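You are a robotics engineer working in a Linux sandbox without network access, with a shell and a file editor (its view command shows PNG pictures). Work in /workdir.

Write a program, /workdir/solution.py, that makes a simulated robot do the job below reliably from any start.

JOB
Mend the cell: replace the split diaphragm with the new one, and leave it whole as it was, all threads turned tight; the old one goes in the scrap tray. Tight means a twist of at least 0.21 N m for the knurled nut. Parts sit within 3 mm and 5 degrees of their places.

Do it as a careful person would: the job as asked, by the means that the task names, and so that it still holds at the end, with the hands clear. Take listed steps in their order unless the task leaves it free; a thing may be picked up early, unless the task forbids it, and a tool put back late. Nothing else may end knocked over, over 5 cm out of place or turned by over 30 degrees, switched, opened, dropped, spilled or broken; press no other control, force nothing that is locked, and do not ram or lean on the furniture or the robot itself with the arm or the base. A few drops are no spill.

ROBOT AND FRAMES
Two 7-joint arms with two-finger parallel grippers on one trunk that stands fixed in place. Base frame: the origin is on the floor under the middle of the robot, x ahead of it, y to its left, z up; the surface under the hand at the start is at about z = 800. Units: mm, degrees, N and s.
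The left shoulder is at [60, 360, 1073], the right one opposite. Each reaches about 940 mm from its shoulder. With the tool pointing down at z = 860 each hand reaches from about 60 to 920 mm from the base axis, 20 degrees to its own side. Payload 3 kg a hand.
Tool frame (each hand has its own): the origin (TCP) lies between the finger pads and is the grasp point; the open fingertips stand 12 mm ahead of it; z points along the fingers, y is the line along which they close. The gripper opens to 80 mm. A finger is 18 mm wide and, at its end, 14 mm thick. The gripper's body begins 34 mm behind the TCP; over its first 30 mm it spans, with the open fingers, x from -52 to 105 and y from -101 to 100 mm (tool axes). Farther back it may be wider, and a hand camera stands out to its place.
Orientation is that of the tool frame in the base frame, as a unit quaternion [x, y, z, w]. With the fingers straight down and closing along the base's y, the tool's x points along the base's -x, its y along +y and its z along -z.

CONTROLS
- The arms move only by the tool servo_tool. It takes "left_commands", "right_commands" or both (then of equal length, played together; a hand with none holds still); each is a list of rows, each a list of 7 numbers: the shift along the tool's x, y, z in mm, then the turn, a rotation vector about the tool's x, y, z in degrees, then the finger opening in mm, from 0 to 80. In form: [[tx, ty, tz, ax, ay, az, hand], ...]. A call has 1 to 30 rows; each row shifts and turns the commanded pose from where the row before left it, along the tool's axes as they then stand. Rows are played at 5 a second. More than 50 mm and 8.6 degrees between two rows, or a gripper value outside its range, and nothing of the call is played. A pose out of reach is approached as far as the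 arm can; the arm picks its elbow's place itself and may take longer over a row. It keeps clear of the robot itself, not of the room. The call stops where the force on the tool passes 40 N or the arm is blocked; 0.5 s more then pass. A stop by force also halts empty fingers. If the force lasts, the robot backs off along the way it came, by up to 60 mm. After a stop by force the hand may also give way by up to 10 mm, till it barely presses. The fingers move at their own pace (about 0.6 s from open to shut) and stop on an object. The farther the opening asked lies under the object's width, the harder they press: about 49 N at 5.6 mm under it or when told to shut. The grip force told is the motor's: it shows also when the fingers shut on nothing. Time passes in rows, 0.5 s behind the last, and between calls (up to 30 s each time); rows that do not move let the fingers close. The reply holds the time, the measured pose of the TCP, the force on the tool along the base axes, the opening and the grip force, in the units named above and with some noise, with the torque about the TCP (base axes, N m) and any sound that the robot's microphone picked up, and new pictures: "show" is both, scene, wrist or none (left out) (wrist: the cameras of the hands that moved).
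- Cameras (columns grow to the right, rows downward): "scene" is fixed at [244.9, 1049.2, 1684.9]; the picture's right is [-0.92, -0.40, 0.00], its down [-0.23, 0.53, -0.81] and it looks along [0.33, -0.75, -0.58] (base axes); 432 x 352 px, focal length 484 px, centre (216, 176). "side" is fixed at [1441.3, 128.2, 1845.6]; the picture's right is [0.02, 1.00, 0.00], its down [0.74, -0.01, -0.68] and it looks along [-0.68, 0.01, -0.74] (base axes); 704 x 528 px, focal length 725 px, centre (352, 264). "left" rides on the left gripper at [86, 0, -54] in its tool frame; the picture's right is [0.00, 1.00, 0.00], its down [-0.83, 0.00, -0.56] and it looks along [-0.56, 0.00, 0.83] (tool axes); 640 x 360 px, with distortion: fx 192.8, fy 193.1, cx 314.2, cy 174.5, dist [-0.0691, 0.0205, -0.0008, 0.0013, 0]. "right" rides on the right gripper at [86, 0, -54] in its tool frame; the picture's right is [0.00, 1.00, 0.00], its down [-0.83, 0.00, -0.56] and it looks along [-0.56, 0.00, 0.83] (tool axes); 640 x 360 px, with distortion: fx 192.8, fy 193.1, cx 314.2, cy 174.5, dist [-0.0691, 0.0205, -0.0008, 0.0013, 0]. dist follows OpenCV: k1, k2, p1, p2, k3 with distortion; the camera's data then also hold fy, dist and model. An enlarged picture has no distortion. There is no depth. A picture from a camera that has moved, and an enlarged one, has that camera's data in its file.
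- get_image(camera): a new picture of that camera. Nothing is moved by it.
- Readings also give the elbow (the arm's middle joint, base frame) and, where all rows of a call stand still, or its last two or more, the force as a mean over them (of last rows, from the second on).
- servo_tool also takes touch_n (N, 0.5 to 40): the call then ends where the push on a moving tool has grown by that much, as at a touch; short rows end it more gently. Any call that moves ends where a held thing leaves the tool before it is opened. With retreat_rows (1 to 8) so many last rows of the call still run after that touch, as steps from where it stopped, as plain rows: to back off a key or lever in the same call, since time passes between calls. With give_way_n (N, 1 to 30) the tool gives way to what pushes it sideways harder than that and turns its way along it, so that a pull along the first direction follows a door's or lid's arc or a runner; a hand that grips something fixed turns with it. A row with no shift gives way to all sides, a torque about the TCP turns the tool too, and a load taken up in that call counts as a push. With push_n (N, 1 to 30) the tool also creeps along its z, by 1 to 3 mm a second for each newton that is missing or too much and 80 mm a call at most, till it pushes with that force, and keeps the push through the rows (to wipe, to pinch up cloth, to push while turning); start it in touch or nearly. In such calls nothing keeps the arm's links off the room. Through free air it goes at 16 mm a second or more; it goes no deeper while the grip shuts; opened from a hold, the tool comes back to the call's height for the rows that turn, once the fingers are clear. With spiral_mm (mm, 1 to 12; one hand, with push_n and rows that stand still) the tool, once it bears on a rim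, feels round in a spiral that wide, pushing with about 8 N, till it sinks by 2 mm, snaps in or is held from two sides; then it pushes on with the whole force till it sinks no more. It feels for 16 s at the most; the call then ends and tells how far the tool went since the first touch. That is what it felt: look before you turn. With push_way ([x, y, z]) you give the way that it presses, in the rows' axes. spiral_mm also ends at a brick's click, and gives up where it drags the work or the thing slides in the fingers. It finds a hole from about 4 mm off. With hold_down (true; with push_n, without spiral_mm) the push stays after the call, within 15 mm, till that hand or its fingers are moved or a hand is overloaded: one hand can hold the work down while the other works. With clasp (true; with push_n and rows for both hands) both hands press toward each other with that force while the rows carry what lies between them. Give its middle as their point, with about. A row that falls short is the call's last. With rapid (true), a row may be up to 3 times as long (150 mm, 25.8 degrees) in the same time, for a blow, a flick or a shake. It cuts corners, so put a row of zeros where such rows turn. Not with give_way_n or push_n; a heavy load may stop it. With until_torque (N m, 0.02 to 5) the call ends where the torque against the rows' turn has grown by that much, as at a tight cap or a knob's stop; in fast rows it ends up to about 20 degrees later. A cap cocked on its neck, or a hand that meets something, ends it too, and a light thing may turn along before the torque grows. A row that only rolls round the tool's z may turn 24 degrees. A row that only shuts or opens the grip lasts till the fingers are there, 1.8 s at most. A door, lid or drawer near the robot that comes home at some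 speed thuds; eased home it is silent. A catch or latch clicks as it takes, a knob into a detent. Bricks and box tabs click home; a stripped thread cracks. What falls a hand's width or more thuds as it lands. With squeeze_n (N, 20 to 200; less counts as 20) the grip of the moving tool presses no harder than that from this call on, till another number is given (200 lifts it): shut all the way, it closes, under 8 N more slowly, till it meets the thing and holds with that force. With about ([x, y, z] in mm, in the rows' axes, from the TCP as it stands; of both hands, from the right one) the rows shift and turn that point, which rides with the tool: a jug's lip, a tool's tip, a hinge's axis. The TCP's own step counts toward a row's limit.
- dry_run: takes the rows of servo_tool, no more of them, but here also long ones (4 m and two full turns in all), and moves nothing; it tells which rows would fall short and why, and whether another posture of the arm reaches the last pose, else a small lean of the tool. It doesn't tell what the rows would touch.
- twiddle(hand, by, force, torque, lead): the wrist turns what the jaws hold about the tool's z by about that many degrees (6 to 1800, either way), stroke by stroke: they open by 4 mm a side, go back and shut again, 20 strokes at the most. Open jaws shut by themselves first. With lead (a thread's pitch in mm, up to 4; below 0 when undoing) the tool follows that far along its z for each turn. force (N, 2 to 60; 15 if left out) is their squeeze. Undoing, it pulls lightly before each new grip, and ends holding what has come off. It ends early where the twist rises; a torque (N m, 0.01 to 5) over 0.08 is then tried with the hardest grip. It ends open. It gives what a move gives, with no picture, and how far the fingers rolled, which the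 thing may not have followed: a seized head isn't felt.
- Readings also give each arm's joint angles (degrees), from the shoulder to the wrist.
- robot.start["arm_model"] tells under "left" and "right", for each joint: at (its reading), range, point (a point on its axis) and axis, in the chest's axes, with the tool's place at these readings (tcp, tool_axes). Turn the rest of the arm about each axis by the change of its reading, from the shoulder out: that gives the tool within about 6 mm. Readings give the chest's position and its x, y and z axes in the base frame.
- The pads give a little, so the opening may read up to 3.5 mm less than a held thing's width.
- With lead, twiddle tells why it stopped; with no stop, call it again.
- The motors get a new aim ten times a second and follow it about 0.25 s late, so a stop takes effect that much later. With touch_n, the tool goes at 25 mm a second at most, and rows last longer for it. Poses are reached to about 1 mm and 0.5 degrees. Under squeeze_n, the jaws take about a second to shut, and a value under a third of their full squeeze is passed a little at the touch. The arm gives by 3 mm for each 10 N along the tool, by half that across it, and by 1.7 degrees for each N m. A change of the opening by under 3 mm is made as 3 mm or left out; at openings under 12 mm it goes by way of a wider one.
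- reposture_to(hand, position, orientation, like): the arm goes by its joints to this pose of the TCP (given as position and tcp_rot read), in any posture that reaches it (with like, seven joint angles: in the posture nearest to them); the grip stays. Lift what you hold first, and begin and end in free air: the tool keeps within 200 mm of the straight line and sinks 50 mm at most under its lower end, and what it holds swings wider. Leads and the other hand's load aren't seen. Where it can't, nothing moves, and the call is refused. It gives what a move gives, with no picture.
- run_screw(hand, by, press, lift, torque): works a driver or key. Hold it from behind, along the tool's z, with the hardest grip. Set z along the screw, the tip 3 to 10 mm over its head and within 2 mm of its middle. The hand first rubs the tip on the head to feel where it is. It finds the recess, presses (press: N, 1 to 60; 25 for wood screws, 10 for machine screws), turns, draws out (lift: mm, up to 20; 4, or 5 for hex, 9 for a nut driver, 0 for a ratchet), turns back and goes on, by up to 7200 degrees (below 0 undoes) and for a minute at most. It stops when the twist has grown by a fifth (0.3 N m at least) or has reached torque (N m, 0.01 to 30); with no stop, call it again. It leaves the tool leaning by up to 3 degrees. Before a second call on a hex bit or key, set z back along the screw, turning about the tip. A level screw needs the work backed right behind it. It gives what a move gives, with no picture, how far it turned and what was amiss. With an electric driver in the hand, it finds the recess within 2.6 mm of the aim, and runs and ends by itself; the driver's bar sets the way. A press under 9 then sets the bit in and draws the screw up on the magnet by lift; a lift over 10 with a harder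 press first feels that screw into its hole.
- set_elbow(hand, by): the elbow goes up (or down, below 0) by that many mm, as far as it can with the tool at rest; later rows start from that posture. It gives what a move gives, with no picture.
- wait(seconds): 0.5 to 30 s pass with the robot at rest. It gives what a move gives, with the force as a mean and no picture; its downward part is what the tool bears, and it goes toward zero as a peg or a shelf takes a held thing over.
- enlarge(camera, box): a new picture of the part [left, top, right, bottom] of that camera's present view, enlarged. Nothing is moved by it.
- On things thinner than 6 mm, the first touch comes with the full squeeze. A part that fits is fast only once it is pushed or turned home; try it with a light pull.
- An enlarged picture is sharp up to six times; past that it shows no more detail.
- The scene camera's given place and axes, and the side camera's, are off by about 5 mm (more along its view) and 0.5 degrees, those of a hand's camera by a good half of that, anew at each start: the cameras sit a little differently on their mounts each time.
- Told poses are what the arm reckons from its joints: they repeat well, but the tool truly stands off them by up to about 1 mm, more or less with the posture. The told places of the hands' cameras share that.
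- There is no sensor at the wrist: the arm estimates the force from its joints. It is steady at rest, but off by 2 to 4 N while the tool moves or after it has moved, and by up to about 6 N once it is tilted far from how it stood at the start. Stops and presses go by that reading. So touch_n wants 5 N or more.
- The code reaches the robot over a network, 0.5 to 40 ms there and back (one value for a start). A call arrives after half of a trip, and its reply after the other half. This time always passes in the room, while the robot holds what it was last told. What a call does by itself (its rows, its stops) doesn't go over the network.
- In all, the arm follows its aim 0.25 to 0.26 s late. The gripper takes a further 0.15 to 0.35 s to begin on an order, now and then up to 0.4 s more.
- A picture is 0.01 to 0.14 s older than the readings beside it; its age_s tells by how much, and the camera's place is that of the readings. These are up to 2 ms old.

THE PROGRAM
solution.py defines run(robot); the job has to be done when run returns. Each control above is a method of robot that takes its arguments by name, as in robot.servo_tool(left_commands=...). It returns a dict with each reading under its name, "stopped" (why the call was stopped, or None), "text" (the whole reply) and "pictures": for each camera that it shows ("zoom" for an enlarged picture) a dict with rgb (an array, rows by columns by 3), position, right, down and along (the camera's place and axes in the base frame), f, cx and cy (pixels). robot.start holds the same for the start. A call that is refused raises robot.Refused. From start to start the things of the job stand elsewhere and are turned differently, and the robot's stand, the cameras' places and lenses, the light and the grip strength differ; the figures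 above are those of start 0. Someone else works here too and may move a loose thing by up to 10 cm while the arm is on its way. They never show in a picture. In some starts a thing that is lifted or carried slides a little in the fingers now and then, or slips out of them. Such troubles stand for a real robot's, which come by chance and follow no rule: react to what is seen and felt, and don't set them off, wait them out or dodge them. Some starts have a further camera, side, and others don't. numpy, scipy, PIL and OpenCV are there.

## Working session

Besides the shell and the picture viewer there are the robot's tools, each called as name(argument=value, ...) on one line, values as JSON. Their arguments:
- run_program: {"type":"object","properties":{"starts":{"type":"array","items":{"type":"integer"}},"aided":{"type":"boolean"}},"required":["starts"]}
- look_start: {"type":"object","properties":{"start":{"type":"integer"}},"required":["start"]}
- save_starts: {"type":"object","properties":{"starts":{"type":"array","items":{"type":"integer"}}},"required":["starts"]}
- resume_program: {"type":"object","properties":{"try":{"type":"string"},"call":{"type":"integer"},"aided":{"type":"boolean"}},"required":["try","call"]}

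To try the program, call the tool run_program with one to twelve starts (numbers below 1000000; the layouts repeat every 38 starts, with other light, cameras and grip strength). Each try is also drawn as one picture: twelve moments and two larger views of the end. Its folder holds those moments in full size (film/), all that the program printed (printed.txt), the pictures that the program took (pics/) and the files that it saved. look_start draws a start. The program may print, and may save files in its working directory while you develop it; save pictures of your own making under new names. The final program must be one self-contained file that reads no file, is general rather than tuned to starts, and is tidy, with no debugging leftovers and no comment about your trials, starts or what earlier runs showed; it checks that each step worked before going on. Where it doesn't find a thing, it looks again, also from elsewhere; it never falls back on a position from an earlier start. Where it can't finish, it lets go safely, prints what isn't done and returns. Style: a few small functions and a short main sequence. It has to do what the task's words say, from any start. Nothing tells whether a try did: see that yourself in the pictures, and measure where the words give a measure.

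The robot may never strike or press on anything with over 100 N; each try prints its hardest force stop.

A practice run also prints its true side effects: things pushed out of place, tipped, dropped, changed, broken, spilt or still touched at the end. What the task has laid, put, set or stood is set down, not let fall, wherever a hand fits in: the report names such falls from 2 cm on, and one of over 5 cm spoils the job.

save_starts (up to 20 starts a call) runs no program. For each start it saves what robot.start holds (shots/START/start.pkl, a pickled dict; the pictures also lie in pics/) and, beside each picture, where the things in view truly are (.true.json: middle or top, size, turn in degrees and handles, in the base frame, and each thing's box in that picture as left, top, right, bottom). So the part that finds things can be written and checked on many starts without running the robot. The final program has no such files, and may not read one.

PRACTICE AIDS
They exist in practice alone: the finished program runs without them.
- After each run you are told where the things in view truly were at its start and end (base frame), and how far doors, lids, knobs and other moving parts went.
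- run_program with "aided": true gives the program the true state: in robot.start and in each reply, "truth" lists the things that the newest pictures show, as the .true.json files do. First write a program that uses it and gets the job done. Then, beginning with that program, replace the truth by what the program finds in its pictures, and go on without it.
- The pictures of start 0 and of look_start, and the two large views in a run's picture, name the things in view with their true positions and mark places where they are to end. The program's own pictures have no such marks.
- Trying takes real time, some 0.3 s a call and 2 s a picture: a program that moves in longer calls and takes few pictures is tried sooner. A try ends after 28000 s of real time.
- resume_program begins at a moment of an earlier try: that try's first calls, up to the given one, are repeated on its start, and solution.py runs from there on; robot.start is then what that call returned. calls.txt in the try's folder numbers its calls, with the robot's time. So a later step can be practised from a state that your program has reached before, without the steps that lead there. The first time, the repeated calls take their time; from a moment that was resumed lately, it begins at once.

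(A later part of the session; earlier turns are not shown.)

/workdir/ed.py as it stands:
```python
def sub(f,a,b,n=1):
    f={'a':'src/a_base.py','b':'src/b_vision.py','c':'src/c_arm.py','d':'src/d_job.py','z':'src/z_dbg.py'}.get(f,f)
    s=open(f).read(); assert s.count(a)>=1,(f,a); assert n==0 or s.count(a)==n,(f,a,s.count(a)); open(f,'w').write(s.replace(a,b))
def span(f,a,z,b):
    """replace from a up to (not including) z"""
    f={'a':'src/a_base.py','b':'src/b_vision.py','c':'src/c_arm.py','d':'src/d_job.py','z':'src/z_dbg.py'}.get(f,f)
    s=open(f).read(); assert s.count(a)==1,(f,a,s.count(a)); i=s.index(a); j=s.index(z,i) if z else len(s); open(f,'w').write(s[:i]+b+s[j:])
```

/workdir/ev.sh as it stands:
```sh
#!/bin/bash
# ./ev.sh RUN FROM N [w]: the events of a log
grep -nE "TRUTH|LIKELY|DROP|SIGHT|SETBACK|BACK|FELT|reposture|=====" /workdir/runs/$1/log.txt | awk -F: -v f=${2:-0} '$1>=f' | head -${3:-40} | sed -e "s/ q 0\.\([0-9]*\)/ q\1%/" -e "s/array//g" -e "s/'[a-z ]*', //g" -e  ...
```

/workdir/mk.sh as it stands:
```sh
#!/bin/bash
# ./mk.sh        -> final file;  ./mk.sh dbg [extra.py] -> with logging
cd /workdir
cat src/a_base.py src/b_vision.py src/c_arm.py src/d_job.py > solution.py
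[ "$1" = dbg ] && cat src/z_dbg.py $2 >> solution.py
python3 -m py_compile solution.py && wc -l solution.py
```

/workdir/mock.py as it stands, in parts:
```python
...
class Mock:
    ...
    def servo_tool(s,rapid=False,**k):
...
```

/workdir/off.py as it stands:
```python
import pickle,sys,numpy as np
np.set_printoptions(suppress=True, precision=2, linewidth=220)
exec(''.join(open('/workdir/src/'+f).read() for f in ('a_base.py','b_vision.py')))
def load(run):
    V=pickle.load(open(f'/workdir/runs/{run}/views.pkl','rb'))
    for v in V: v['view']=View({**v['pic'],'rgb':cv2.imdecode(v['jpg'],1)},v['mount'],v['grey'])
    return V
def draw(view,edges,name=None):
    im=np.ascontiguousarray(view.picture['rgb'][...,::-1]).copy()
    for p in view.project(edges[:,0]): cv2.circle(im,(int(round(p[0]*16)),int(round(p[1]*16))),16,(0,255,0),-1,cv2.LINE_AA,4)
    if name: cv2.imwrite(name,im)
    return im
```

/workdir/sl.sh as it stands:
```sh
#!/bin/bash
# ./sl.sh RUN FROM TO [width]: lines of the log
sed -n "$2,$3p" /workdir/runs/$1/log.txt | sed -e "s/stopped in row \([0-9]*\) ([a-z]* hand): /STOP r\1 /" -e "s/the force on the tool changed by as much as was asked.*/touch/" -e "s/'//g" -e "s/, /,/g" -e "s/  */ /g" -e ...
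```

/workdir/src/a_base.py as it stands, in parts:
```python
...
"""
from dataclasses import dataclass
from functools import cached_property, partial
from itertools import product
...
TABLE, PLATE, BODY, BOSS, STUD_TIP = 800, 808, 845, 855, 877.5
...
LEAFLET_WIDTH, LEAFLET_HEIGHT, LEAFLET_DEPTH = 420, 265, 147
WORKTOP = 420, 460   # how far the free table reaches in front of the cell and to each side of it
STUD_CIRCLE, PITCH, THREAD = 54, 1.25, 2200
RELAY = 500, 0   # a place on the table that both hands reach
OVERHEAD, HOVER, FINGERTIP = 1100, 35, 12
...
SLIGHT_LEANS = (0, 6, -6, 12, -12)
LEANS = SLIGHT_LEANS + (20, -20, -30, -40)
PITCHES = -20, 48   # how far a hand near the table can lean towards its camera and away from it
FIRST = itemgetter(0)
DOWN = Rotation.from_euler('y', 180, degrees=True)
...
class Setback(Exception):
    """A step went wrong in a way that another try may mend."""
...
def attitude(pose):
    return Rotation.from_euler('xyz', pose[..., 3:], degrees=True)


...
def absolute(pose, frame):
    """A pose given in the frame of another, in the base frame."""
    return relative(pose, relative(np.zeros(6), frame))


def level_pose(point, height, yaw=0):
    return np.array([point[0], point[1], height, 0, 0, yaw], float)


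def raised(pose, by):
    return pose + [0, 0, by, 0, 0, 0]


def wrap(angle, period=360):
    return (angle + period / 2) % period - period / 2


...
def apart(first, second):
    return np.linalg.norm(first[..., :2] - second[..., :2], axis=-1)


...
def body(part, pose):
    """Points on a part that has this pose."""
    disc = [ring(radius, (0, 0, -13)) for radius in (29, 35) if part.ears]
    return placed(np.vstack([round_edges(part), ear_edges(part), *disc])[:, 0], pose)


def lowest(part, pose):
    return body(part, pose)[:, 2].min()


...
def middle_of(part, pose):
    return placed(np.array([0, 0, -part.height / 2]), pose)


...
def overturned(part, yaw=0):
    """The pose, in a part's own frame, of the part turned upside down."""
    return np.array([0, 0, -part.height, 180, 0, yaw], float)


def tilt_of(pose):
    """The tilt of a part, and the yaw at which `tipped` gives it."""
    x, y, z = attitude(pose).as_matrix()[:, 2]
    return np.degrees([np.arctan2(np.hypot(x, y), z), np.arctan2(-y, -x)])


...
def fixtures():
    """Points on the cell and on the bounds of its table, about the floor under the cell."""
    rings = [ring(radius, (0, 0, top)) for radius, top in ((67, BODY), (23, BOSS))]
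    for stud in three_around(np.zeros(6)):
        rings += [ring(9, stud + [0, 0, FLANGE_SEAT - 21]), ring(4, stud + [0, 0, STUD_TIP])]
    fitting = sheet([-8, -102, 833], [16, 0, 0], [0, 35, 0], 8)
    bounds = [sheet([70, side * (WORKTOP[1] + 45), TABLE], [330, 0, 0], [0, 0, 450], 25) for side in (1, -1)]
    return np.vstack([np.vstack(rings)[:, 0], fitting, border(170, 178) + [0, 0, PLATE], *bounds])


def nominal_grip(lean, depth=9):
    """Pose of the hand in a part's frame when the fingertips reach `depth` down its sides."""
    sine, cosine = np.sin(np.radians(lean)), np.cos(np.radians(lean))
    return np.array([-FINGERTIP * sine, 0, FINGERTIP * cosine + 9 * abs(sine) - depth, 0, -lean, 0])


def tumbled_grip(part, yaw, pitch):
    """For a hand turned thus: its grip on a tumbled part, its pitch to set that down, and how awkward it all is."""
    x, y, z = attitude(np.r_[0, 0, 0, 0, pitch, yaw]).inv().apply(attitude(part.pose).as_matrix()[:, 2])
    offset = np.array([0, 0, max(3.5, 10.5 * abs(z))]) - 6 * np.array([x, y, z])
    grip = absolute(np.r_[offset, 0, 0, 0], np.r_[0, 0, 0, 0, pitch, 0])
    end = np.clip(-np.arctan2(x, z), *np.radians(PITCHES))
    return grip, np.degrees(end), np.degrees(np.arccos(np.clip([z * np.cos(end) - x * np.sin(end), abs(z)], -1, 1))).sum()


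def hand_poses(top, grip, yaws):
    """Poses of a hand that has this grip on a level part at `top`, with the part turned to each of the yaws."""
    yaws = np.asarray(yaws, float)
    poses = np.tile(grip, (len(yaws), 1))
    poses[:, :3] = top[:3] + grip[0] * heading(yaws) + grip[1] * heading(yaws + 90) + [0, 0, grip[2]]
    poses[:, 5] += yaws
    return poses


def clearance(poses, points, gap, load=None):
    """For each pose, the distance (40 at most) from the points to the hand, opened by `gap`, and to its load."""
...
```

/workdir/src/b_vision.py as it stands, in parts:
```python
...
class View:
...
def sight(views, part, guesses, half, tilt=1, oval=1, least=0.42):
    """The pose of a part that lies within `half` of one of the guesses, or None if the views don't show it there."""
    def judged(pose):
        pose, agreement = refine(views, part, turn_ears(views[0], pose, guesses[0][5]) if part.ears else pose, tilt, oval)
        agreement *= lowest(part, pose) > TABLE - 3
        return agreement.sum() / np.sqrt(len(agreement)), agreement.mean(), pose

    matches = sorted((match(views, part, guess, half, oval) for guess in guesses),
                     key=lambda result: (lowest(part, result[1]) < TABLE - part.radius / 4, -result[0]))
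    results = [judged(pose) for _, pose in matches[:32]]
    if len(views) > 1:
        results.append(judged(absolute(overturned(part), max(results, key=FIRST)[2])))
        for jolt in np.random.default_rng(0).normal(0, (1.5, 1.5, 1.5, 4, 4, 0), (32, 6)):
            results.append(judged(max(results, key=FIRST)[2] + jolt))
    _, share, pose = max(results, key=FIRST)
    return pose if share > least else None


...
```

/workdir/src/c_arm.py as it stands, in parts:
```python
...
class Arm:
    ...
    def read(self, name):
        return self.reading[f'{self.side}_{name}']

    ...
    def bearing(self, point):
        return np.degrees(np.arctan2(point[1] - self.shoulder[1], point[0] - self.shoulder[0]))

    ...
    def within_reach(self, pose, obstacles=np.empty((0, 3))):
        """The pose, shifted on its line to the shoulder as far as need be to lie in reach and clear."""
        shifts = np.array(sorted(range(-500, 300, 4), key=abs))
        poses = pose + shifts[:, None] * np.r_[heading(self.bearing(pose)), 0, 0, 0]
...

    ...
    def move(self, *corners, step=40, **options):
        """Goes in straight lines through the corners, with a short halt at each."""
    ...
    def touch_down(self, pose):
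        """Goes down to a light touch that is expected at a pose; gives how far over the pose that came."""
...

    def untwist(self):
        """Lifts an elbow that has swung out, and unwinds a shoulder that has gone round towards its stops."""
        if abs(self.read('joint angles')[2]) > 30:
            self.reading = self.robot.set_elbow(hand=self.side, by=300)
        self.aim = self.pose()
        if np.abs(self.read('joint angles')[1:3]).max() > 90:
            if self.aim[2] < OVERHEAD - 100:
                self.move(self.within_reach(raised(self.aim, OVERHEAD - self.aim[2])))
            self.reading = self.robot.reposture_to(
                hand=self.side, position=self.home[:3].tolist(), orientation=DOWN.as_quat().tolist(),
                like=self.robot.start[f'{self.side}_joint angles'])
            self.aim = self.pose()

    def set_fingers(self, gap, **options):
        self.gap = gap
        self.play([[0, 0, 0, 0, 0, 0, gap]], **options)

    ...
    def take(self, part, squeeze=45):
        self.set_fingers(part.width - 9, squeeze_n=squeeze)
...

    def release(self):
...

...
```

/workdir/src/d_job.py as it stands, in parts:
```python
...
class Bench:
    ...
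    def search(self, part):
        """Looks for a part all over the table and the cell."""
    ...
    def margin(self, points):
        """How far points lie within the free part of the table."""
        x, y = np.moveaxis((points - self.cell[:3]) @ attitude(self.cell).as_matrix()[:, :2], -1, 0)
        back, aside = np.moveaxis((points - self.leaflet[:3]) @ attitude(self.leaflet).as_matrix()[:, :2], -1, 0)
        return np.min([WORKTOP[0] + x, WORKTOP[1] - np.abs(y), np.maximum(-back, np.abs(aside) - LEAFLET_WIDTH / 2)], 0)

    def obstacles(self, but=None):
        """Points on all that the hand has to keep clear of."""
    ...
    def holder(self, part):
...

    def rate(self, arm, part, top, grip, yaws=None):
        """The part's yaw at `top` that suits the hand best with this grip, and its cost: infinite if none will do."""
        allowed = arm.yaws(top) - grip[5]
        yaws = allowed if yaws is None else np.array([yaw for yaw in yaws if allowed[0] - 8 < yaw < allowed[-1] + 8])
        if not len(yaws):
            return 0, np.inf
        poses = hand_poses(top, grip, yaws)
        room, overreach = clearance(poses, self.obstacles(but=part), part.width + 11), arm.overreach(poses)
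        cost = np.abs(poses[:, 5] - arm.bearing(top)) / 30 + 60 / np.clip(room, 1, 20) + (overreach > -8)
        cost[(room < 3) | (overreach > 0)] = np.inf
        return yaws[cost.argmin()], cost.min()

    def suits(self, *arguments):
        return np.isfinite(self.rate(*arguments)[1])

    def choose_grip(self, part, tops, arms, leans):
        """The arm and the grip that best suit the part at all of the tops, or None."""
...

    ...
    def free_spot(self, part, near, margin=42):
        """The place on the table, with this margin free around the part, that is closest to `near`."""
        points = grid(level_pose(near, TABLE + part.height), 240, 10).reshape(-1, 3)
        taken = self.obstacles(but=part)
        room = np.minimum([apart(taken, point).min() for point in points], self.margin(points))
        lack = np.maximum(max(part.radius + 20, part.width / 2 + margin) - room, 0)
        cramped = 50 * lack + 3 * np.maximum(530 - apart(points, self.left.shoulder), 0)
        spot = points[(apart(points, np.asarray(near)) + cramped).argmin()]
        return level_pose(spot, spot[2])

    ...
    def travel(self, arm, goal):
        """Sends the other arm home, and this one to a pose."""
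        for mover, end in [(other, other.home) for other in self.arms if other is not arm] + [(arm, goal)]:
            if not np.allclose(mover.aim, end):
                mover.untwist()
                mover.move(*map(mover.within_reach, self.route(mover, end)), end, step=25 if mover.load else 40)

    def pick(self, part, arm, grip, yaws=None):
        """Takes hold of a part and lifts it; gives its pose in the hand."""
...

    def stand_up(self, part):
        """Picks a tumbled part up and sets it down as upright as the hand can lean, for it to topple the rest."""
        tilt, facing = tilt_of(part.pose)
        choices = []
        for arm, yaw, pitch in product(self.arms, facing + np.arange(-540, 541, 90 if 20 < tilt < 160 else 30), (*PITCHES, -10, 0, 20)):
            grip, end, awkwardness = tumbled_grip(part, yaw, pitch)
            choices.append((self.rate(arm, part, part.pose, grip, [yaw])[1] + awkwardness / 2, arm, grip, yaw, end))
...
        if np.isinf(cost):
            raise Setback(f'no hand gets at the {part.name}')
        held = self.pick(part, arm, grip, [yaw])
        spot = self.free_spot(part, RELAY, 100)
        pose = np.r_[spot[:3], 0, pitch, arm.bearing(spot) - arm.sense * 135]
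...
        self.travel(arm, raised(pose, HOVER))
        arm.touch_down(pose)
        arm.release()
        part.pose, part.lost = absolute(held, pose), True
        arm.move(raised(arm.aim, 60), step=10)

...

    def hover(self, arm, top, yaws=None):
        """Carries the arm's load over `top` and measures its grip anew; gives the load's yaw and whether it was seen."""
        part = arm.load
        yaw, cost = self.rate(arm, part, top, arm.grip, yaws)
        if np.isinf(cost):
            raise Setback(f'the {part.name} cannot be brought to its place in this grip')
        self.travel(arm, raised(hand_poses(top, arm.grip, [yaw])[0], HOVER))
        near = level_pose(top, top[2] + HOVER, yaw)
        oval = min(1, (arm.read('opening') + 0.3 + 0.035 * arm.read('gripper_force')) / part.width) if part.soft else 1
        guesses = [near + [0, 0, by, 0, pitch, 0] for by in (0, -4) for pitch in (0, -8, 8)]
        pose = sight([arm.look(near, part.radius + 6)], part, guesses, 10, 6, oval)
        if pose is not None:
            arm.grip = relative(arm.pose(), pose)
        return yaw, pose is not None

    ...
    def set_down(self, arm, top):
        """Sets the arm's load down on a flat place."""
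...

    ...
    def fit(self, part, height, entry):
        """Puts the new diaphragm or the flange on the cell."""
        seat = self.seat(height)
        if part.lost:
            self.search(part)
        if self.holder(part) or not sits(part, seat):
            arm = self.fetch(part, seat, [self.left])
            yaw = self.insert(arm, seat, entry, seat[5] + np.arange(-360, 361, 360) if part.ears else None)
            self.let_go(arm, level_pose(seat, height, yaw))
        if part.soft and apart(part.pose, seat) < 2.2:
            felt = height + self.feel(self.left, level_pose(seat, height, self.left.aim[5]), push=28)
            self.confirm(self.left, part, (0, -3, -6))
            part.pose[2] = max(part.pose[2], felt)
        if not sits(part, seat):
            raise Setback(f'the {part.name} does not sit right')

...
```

```bash
cd /workdir && cat > /tmp/e.py <<'E'
from ed import *
span('b', "    if len(views) > 1:\n        results.append", "    _, share, pose", '''    if len(views) > 1 and part.soft:
        results.append(judged(absolute(overturned(part), max(results, key=FIRST)[2])))
    for jolt in np.random.default_rng(0).normal(0, (1.5, 1.5, 1.5, 4, 4, 0), (32 * (len(views) - 1), 6)):
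        results.append(judged(max(results, key=FIRST)[2] + jolt))
''')
E
PYTHONPATH=. python3 /tmp/e.py; export OMP_NUM_THREADS=1 OPENBLAS_NUM_THREADS=1; (python3 -u two.py pos nut > /tmp/two_nut.txt 2>&1; python3 -u two.py neg > /tmp/two_neg.txt 2>&1) &
cd /workdir; ./sl.sh 023_start34 240 259 200; ls runs/023_start10 runs/023_start30 | head -40; python3 - <<'E'
import pickle
d=pickle.load(open('/workdir/shots/0/start.pkl','rb'))
for h in ('left','right'): print(d['arm_model'][h])
E
```

```text
 460.7 SIGHT #228 split diaphragm 2 near [564.92 -80.48 807. ] -> OK mid [563.07 -80.52 809.95] tilt [ 1. 154.] yaw 241 q88% e10 rival 26 8.8 []
 469.3 #229 l 25 {} p [380.2,503.6,1131.9] F [0.1,-1.4,-0.1] o 80.0 0.1 j [2,-41,-22,144,-15,75,-10] 
 474.4 #230 r 23 {} p [563.7,-80.7,878.7] F [-0.1,1.0,0.5] o 80.0 0.1 j [25,21,4,122,-2,38,-47] 
 475.6 #231 r 1 {} p [563.7,-80.7,878.8] F [-0.1,1.0,0.6] o 68.0 0.1 j [25,21,4,122,-2,38,-47] 
 475.6 SIGHT #232 split diaphragm 1 near [563.15 -80.55 815.45] -> OK mid [564.06 -79.9 809.15] tilt [ 0. -69.] yaw 241 q93% e8 []
 478.4 #233 r 11 {touch_n: 8} p [564.7,-80.5,829.9] F [0.5,0.0,0.1] o 68.0 0.1 j [25,27,4,121,-3,32,-46] 
 479.5 #234 r 3 {touch_n: 8} p [563.7,-79.7,821.0] F [0.1,0.2,0.1] o 68.0 0.0 j [27,28,2,121,-2,31,-47] 
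 480.4 #235 r 2 {touch_n: 8} p [564.2,-79.9,818.2] F [-0.1,0.3,0.3] o 68.0 0.1 j [27,28,2,121,-2,31,-47] 
 481.6 #236 r 1 {squeeze_n: 45} p [564.1,-79.9,818.3] F [-0.3,0.2,0.5] o 45.9 3.5 j [27,28,2,121,-2,31,-47] 
 483.9 #237 r 9 {touch_n: 20} p [564.1,-79.6,853.5] F [0.0,-0.6,-0.3] o 45.9 2.6 j [27,24,2,122,-1,35,-47] 
 487.1 #238 r 13 {rapid: True} p [563.9,-83.1,990.3] F [0.2,0.6,-0.6] o 45.9 3.1 j [29,10,0,119,-1,52,0] 
 490.1 #240 r 12 {rapid: True} p [563.1,-82.9,852.6] F [-0.5,0.8,0.5] o 45.9 3.2 j [30,24,-1,122,0,35,24] 
 490.1 SIGHT #241 split diaphragm 1 near [563.75 -83.17 849. ] -> OK mid [563.3 -83.9 843.56] tilt [ 1. 134.] yaw 5 q89% e7 []
 492.1 #242 r 7 {touch_n: 6} p [562.6,-81.6,825.1] F [0.4,1.2,0.0] o 45.9 2.9 j [32,27,-2,122,1,31,24] 
 494.1 #243 r 8 {touch_n: 6} p [563.6,-81.1,816.9] F [-0.3,1.5,1.1] o 45.9 3.0 j [31,28,-2,122,2,30,24] STOP r7 touch
 495.3 #244 r 1 {} p [562.9,-82.3,817.0] F [0.0,1.3,1.2] o 62.8 0.1 j [31,28,-2,122,2,30,24] 
 496.8 #245 r 5 {} p [563.4,-81.5,876.6] F [0.3,0.4,0.0] o 62.8 0.1 j [32,21,-3,122,1,37,24] 
 496.8 SIGHT #246 split diaphragm 1 near [563.75 -83.17 814. ] -> OK mid [561.97 -79.04 809.42] tilt [ 1. -142.] yaw 5 q88% e7 []
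 499.2 #247 r 9 {rapid: True} p [563.3,-82.7,990.6] F [-0.3,-0.4,0.3] o 62.8 0.1 j [29,10,0,118,0,52,0] 
 499.2 ===== fit the new diaphragm call 248
runs/023_start10:
calls.txt
film
film.png
log.txt
pics
printed.txt
solution.py
state_114.pkl
state_122.pkl
state_158.pkl
state_166.pkl
state_17.pkl
state_181.pkl
state_201.pkl
state_35.pkl
state_71.pkl
state_78.pkl
views.pkl

runs/023_start30:
calls.txt
film
film.png
log.txt
pics
printed.txt
solution.py
state_115.pkl
state_122.pkl
state_158.pkl
state_165.pkl
state_17.pkl
state_36.pkl
state_525.pkl
state_72.pkl
state_79.pkl
views.pkl
{'at': [1.78, -23.35, 1.88, 132.26, 0.79, 71.12, 3.24], 'range': [[-164.0, 164.0], [-99.0, 99.0], [-164.0, 164.0], [6.0, 174.0], [-164.0, 164.0], [-33.0, 179.0], [-209.0, 119.0]], 'point': [[60.0, 360.0, 0.0], [60.0, 360.0, 0.0], [-65.2, 363.9, 290.1], [10.4, 358.8, 322.8], [399.7, 335.5, 276.3], [399.7, 335.5, 276.3], [487.5, 330.5, 169.3]], 'axis': [[0.0, 0.0, -1.0], [0.0311, 0.9995, 0.0], [0.3962, -0.0123, -0.9181], [0.0613, 0.998, 0.013], [-0.9444, 0.0537, 0.3243], [0.0568, 0.9984, -0.0001], [0.0007, 0.0, 1.0]], 'slides': [False, False, False, False, False, False, False], 'tcp': [487.4, 330.5, 69.3], 'tool_axes': [[-1.0, 0.0003, 0.0007], [0.0003, 1.0, -0.0001], [-0.0007, 0.0, -1.0]]}
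{'at': [15.25, 11.99, 5.77, 93.29, -1.25, 74.82, 21.24], 'range': [[-164.0, 164.0], [-99.0, 99.0], [-164.0, 164.0], [6.0, 174.0], [-164.0, 164.0], [-33.0, 179.0], [-209.0, 119.0]], 'point': [[60.0, -360.0, 0.0], [60.0, -360.0, 0.0], [123.3, -342.7, 309.1], [198.6, -313.6, 292.1], [564.8, -173.3, 270.9], [564.8, -173.3, 270.9], [646.8, -141.4, 163.8]], 'axis': [[0.0, 0.0, 1.0], [-0.2631, 0.9648, 0.0], [0.2004, 0.0546, 0.9782], [-0.3567, 0.934, 0.0209], [0.8995, 0.3494, -0.2624], [-0.3621, 0.9321, -0.0002], [-0.0005, -0.0004, -1.0]], 'slides': [False, False, False, False, False, False, False], 'tcp': [646.8, -141.5, 63.8], 'tool_axes': [[-1.0, 0.0002, 0.0005], [0.0002, 1.0, -0.0004], [-0.0005, -0.0004, -1.0]]}
```

```bash
cd /workdir && cat > solution.py <<'E'
import numpy as np
from scipy.spatial.transform import Rotation
def run(robot):
    def show(r): print(np.round(r['right_position']), np.round(r['right_joint angles']), np.round(r['right_elbow']), r['time_s'], r.get('stopped'))
    r = robot.start; show(r)
    def rep(p, q, like):
        try:
            r = robot.reposture_to(hand='right', position=list(p), orientation=list(q), like=like); show(r); return True
        except robot.Refused as e: print('refused', p, like, e)
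    if rep(r['right_position'], r['right_tcp_rot'], [30, -10, 0, 125, 0, 70, 0]): return
    if rep([560, -300, 1130], [0, 1, 0, 0], [0, -10, 0, 125, 0, 70, 0]): return
    for goal in ([600, -250, 1130], [380, -504, 1130]):
        R = Rotation.from_quat(r['right_tcp_rot']); d = R.inv().apply(np.array(goal) - r['right_position']) / 12
        r = robot.servo_tool(right_commands=[[*d, 0, 0, 0, 45]] * 12); show(r)
        if rep(r['right_position'], r['right_tcp_rot'], [0, -10, 0, 125, 0, 70, 0]): return
E
```

```text
(no output)
```

resume_program(try="023_start30", call=586)

```text
start 30: the program ran to its end; ended at 1343 s after 2 calls; force stops 0; side effects: diaphragm split is still touched; picture: runs/024_start30/film.png
truly, at the start (base frame, mm): new diaphragm middle [607.0, 58.0, 805.0], turned 33.0 degrees; clamp flange middle [738.0, 80.0, 869.0], turned -96.0 degrees; knurled nut middle [779.0, 76.0, 876.0], turned -96.0 degrees; knurled nut middle [693.0, 39.0, 876.0], turned -96.0 degrees; knurled nut middle [704.0, 131.0, 876.0], turned -96.0 degrees; split diaphragm middle [725.0, 82.0, 852.0], turned -96.0 degrees; scrap tray top [668.0, -244.0, 803.0], turned -96.0 degrees; scrap tray middle [668.0, -244.0, 815.0], turned -96.0 degrees
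truly, at the end (base frame, mm): new diaphragm middle [607.0, 58.0, 805.0], turned 33.0 degrees; clamp flange middle [470.0, 21.0, 810.0], turned 96.0 degrees; knurled nut middle [626.0, 233.0, 810.0], turned -131.0 degrees; knurled nut middle [584.0, 172.0, 810.0], turned -137.0 degrees; knurled nut middle [694.0, 243.0, 810.0], turned -152.0 degrees; split diaphragm middle [559.0, -301.0, 1121.0], turned -22.0 degrees; scrap tray top [668.0, -244.0, 803.0], turned -96.0 degrees; scrap tray middle [668.0, -244.0, 815.0], turned -96.0 degrees; retest tray middle [583.0, -551.0, 817.0], turned -98.0 degrees
truly, parts that move: lab balance tare button slides from 0 (shut) to 2 (open) mm: -0 at the start, -0 to -0 on the way, -0 at the end; lab balance side door slides from 0 (shut) to 108 (open) mm: 0 at the start, 0 to 0 on the way, 0 at the end
[ 420. -129. 1100.] [-105.   28.  142.  137.  -18.   67.   15.] [  84. -463. 1382.] 1338.0 None
refused [419.9, -128.9, 1100.3] [30, -10, 0, 125, 0, 70, 0] it found no way there; nothing moved
[ 560. -301. 1130.] [  1. -10.   5. 121.   1.  69.   6.] [  88. -352. 1398.] 1342.9 None
```

```bash
cd /workdir && cat > /tmp/e.py <<'E'
from ed import *
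sub('a', "from dataclasses import dataclass\n", "from contextlib import suppress\nfrom dataclasses import dataclass, replace\n")
span('c', "    def untwist", "    def set_fingers", '''    def untwist(self):
        """Lifts an elbow that has swung out, and unwinds a shoulder that has gone round towards its stops."""
        if abs(self.read('joint angles')[2]) > 20:
            self.reading = self.robot.set_elbow(hand=self.side, by=300)
        self.aim = self.pose()
        if np.abs(self.read('joint angles')[1:3]).max() > 90:
            self.move(self.within_reach(raised(self.aim, OVERHEAD - self.aim[2])))
            with suppress(self.robot.Refused):
                self.reading = self.robot.reposture_to(
                    hand=self.side, position=(self.shoulder + [500, -60 * self.sense, 60]).tolist(),
                    orientation=DOWN.as_quat().tolist(), like=[0, -10, 0, 120, 0, 70, 0])
            self.aim = self.pose()

''')
span('a', "def tumbled_grip", "def hand_poses", '''def tumbled_grip(part, yaw, pitch):
    """For a hand turned thus: its grip on a tumbled part, its pitch to set that down, and how awkward it all is."""
    x, y, z = attitude(np.r_[0, 0, 0, 0, pitch, yaw]).inv().apply(attitude(part.pose).as_matrix()[:, 2])
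    offset = np.array([0, 0, max(3.5, 10.5 * abs(z))]) - 6 * np.array([x, y, z])
    grip = absolute(np.r_[offset, 0, 0, 0], np.r_[0, 0, 0, 0, pitch, 0])
    end = np.clip(-np.arctan2(x, z), *np.radians(PITCHES))
    left_to_topple = 0 if part.soft and z < -0.98 else np.arccos(np.clip(z * np.cos(end) - x * np.sin(end), -1, 1))
    awkwardness = np.inf if part.soft and abs(y) > 0.7 else left_to_topple + np.arccos(min(abs(z), 1))
    return grip, *np.degrees([end, awkwardness])


def turns(part, top):
    """The yaws that a part may have at `top`; None for any."""
    return top[5] + np.arange(-360, 361, 360) if part.ears else None


''')
span('d', "    def rate(", "    def suits", '''    def rate(self, arm, part, top, grip, yaws=None):
        """The part's yaw at `top` that suits the hand best with this grip, and its cost: infinite if none will do."""
        allowed = arm.yaws(top) - grip[5]
        yaws = allowed if yaws is None else np.array([yaw for yaw in yaws if allowed[0] - 8 < yaw < allowed[-1] + 8])
        if not len(yaws):
            return 0, np.inf
        poses = hand_poses(top, grip, yaws)
        room, overreach = clearance(poses, self.obstacles(but=part), part.width + 11), arm.overreach(poses)
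        twist = wrap(yaws - top[5]) if part.ears else poses[:, 5] - arm.bearing(top)
        cost = np.abs(twist) / 30 + 60 / np.clip(room, 1, 20) + (overreach > -8)
        cost[(room < 3) | (overreach > 0)] = np.inf
        return yaws[cost.argmin()], cost.min()

''')
sub('d', "np.min([WORKTOP[0] + x, WORKTOP[1] - np.abs(y), np.maximum(-back, np.abs(aside) - LEAFLET_WIDTH / 2)], 0)",
 "np.min([x + TABLE_FRONT, TABLE_BACK - x, TABLE_SIDE - np.abs(y), np.maximum(-back, np.abs(aside) - LEAFLET_WIDTH / 2)], 0)")
span('a', "WORKTOP = 420", "STUD_CIRCLE, PITCH", "TABLE_FRONT, TABLE_BACK, TABLE_SIDE = 420, 260, 460   # how far the free table reaches from the cell\n")
sub('a', "WORKTOP[1]", "TABLE_SIDE")
span('d', "    def stand_up", "    def hover", '''    def dislodge(self, part):
        """Draws a part that no grip gets at towards free room, under the shut fingertips."""
        top = level_pose(middle_of(part, part.pose), body(part, part.pose)[:, 2].max() + 9)
        way = level_pose(self.free_spot(part, top[:2], 30) - top, 0)
        way *= 60 / max(60, np.linalg.norm(way))
        part.lost, self.snags, tips = True, [], replace(part, width=0, ears=False)
        choice = self.choose_grip(tips, [top, top + way], self.arms, LEANS)
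        if choice is None:
            raise Setback(f'no hand gets at the {part.name}')
        arm, grip = choice
        yaw, cost = self.rate(arm, tips, top, grip, [yaw for yaw in arm.yaws(top) if self.suits(arm, tips, top + way, grip, [yaw])])
        if np.isinf(cost):
            raise Setback(f'there is no room to draw the {part.name} out')
        pose = hand_poses(top, grip, [yaw])[0]
        self.travel(arm, raised(pose, 60))
        arm.set_fingers(0)
        arm.touch_down(pose)
        arm.move(raised(arm.aim, -2), raised(arm.aim, -2) + way, step=4, touch_n=22)
        arm.move(raised(arm.aim, 60), step=10)

    def hand_over(self, giver, held):
        """Passes a load that is held upside down to the other hand, which meets it face to face with crossed fingers."""
        def facing(arm, back):
            return np.r_[RELAY[0], arm.sense * back, OVERHEAD - 100, -90 * arm.sense, 45 * arm.sense, 0]

        part, taker, grip = giver.load, self.other(giver), nominal_grip(0)
        self.travel(giver, facing(giver, 120) * [1, 1, 1, 0, 0, 0])
        taker.set_fingers(80)
        giver.move(facing(giver, 120), facing(giver, -held[2]), step=25)
        taker.move(facing(taker, 40))
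        try:
            taker.move(facing(taker, grip[2]), step=5, touch_n=10)
            taker.take(part)
            taker.grip = grip
            giver.release()
        finally:
            for arm in (giver, taker):
                arm.move(facing(arm, 220), step=20)
                arm.move(arm.aim * [1, 1, 1, 0, 0, 0])

    def stand_up(self, part):
        """Picks a tumbled part up and sets it down as upright as the hand can lean, for it to topple the rest."""
        tilt, facing = tilt_of(part.pose)
        yaws, choices = facing + np.arange(-540, 541, 90 if 20 < tilt < 160 else 30), []
        for arm, yaw, pitch in product(self.arms, yaws, (*PITCHES, -10, 0, 20)):
            grip, end, awkwardness = tumbled_grip(part, yaw, pitch)
            choices.append((self.rate(arm, part, part.pose, grip, [yaw])[1] + awkwardness / 2, arm, grip, yaw, end))
        cost, arm, grip, yaw, pitch = min(choices, key=FIRST)
        if np.isinf(cost):
            return self.dislodge(part)
        held = self.pick(part, arm, grip, [yaw])
        if part.soft and tilt_of(held)[0] > 165:
            return self.hand_over(arm, held)
        spot = self.free_spot(part, RELAY, 100)
        pose = np.r_[spot[:3], 0, pitch, arm.bearing(spot) - arm.sense * 135 * (abs(pitch) > 25)]
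        pose[2] += TABLE - lowest(part, absolute(held, pose))
        self.travel(arm, raised(pose, HOVER))
        arm.touch_down(pose)
        arm.release()
        part.pose, part.lost = absolute(held, pose), True
        arm.move(raised(arm.aim, 60), step=10)

    def fetch(self, part, top, arms, leans=SLIGHT_LEANS):
        """Gets a part into one of the arms, held so as to suit `top`; by way of the table if no grip suits both ends."""
        for _ in range(12):
            arm = self.holder(part)
            if part.lost:
                self.search(part)
            elif arm is None and tilt_of(part.pose)[0] > 10:
                self.stand_up(part)
            elif arm is None:
                choice = (self.choose_grip(part, [part.pose, top], arms, leans)
                          or self.choose_grip(part, [part.pose], self.arms, LEANS))
                self.pick(part, *choice) if choice else self.dislodge(part)
            elif arm in arms and abs(arm.grip[4]) < max(np.abs(leans)) + 6 and self.suits(arm, part, top, arm.grip, turns(part, top)):
                return arm
            else:
                self.set_down(arm, self.free_spot(part, RELAY))
        raise Setback(f'no grip on the {part.name} suits its place')

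''')
sub('d', "    def rate(", '''    def other(self, arm):
        return self.right if arm is self.left else self.left

    def rate(''')
sub('d', "        for mover, end in [(other, other.home) for other in self.arms if other is not arm] + [(arm, goal)]:", "        for mover, end in ((self.other(arm), self.other(arm).home), (arm, goal)):")
sub('d', "seat[5] + np.arange(-360, 361, 360) if part.ears else None)", "turns(part, seat))")
sub('d', "3 * np.maximum(530 - apart(points, self.left.shoulder), 0)", "3 * sum(np.maximum(530 - apart(points, arm.shoulder), 0) for arm in self.arms)")
E
PYTHONPATH=. python3 /tmp/e.py; cat > exp_flip.py <<'E'

# experiment: turn the new diaphragm over on purpose, to practise turning it back
_plan0 = _plan
def _plan(bench):
    steps = _plan0(bench)
    yield next(steps); yield next(steps)
    def flip():
        spot = bench.free_spot(bench.new, RELAY)
        arm = bench.fetch(bench.new, spot, bench.arms, (0,))
        bench.hand_over(arm, np.r_[0, 0, -14.0, 0, 0, 0])
        with suppress(Setback): bench.set_down(bench.other(arm), spot)
        bench.new.lost = True
    def back():
        spot = bench.free_spot(bench.new, RELAY)
        bench.set_down(bench.fetch(bench.new, spot, bench.arms), spot)
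    yield 'flip', flip
    yield 'back', back
E
./mk.sh dbg exp_flip.py; cat /tmp/two_nut.txt
```

```text
1391 solution.py
6 019_start5 [163, 166] nut [438. -10. 810.] 0 err 0.6 5 q 0.79  was 0.4 0 q 0.77
140 bad 1 time 10.8 [0.6  0.75 0.8  0.86 0.92 0.93]
```

run_program(starts=[1,9], aided=true)

```text
start 1: the program ran to its end; ended at 255 s after 111 calls; force stops 0; side effects: none; picture: runs/025_start1/film.png
truly, at the start (base frame, mm): new diaphragm middle [594.0, -94.0, 805.0], turned 33.0 degrees; clamp flange middle [661.0, 33.0, 869.0], turned -92.0 degrees; knurled nut middle [702.0, 32.0, 876.0], turned -92.0 degrees; knurled nut middle [619.0, -12.0, 876.0], turned -92.0 degrees; knurled nut middle [623.0, 82.0, 876.0], turned -92.0 degrees; split diaphragm middle [648.0, 34.0, 852.0], turned -92.0 degrees; scrap tray top [614.0, -295.0, 803.0], turned -92.0 degrees; scrap tray middle [614.0, -295.0, 815.0], turned -92.0 degrees; leaflet middle [927.0, 103.0, 933.0], turned -96.0 degrees
truly, at the end (base frame, mm): new diaphragm middle [488.0, 2.0, 805.0], turned -21.0 degrees; clamp flange middle [661.0, 33.0, 869.0], turned -92.0 degrees; knurled nut middle [702.0, 32.0, 876.0], turned -92.0 degrees; knurled nut middle [619.0, -12.0, 876.0], turned -92.0 degrees; knurled nut middle [623.0, 82.0, 876.0], turned -92.0 degrees; split diaphragm middle [648.0, 34.0, 852.0], turned -92.0 degrees; scrap tray top [614.0, -295.0, 803.0], turned -92.0 degrees; retest tray middle [550.0, -608.0, 817.0], turned -94.0 degrees
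The cell is mended.

start 9: the program ran to its end; ended at 285 s after 125 calls; force stops 0; side effects: none; picture: runs/025_start9/film.png
truly, at the start (base frame, mm): new diaphragm middle [784.0, -139.0, 805.0], turned 30.0 degrees; clamp flange middle [763.0, 44.0, 869.0], turned -93.0 degrees; knurled nut middle [804.0, 42.0, 876.0], turned -93.0 degrees; knurled nut middle [720.0, -1.0, 876.0], turned -93.0 degrees; knurled nut middle [725.0, 93.0, 876.0], turned -93.0 degrees; split diaphragm middle [750.0, 45.0, 852.0], turned -93.0 degrees; scrap tray top [712.0, -284.0, 803.0], turned -93.0 degrees; scrap tray middle [712.0, -284.0, 815.0], turned -93.0 degrees
truly, at the end (base frame, mm): new diaphragm middle [501.0, 0.0, 805.0], turned 40.0 degrees; clamp flange middle [763.0, 44.0, 869.0], turned -93.0 degrees; knurled nut middle [804.0, 42.0, 876.0], turned -93.0 degrees; knurled nut middle [720.0, -1.0, 876.0], turned -93.0 degrees; knurled nut middle [725.0, 93.0, 876.0], turned -93.0 degrees; split diaphragm middle [750.0, 45.0, 852.0], turned -93.0 degrees; scrap tray top [712.0, -284.0, 803.0], turned -93.0 degrees; retest tray middle [644.0, -596.0, 817.0], turned -95.0 degrees
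A try to back failed: the new diaphragm slipped out of the fingers.
The cell is mended.
```

```bash
cd /workdir && cat /tmp/two_neg.txt | tail -60; ./ev.sh 025_start1 | head -80
```

```text
ghost 019_start13 [79, 81] nut [699.28 102.15 872.81] 35.0 0.49
ghost 019_start5 [255, 257] nut [718.56  36.18 873.07] 43.0 0.51
ghost 020_start46 [125, 127] nut [643.1  108.8  872.55] 41.0 0.58
ghost 020_start46 [129, 131] nut [614.31 157.63 855.33] 4.0 0.53
ghost 022_start0 [103, 105] nut [730.84 153.82 872.92] 36.0 0.54
ghost 022_start25 [156, 158] nut [694.84 171.77 869.05] 54.0 0.48
ghost 022_start8 [152, 154] nut [614.03 158.05 875.69] 1.0 0.88
ghost 023_start29 [182, 184] nut [724.65 128.01 855.66] 0.0 0.55
75 bad 0 time 7.5 [0.04 0.09 0.19 0.23 0.53 0.88]
1: 0 ===== find the cell call None
16: 29 FELT [619 -11 886] 1 None
18: 29 ===== find the tray and the new diaphragm call 18
30: 58 LIKELY #33 new diaphragm [[592,-90,805],[847,-130,805],[897,-216,805]]
33: 65 SIGHT #37 new diaphragm 2 near [592 -90 807] -> OK mid [594 -93 805] tilt [1 149] yaw 238 q97% e11 rival 165 8 [[594,-94,805],0]
35: 65 ===== flip call 37
40: 84 SIGHT #42 new diaphragm 1 near [594 -93 811] -> OK mid [594 -92 805] tilt [1 -141] yaw 238 q93% e8 [[594,-94,805],0]
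60: 143 SIGHT #62 new diaphragm 1 near [490 0 846] -> OK mid [492 -0 841] tilt [4 144] yaw -28 q92% e8 [[492,0,841],177]
65: 150 SIGHT #67 new diaphragm 1 near [490 0 811] -> OK mid [490 1 805] tilt [1 172] yaw -28 q94% e8 []
66: 150 ===== back call 67
71: 156 TRUTH []
72: 156 LIKELY #72 new diaphragm [[486,1,805],[585,13,860],[742,239,805]]
77: 163 SIGHT #78 new diaphragm 2 near [486 1 807] -> OK mid [489 1 804] tilt [179 145] yaw -28 q95% e16 rival 2 11 []
82: 182 SIGHT #83 new diaphragm 1 near [489 1 799] -> OK mid [489 1 805] tilt [179 112] yaw -28 q82% e10 []
103: 241 SIGHT #104 new diaphragm 1 near [490 0 846] -> OK mid [488 1 839] tilt [2 -170] yaw -28 q90% e7 [[487,2,840],1]
108: 247 SIGHT #109 new diaphragm 1 near [490 0 811] -> OK mid [489 1 805] tilt [1 165] yaw -28 q90% e7 [[488,2,805],0]
```

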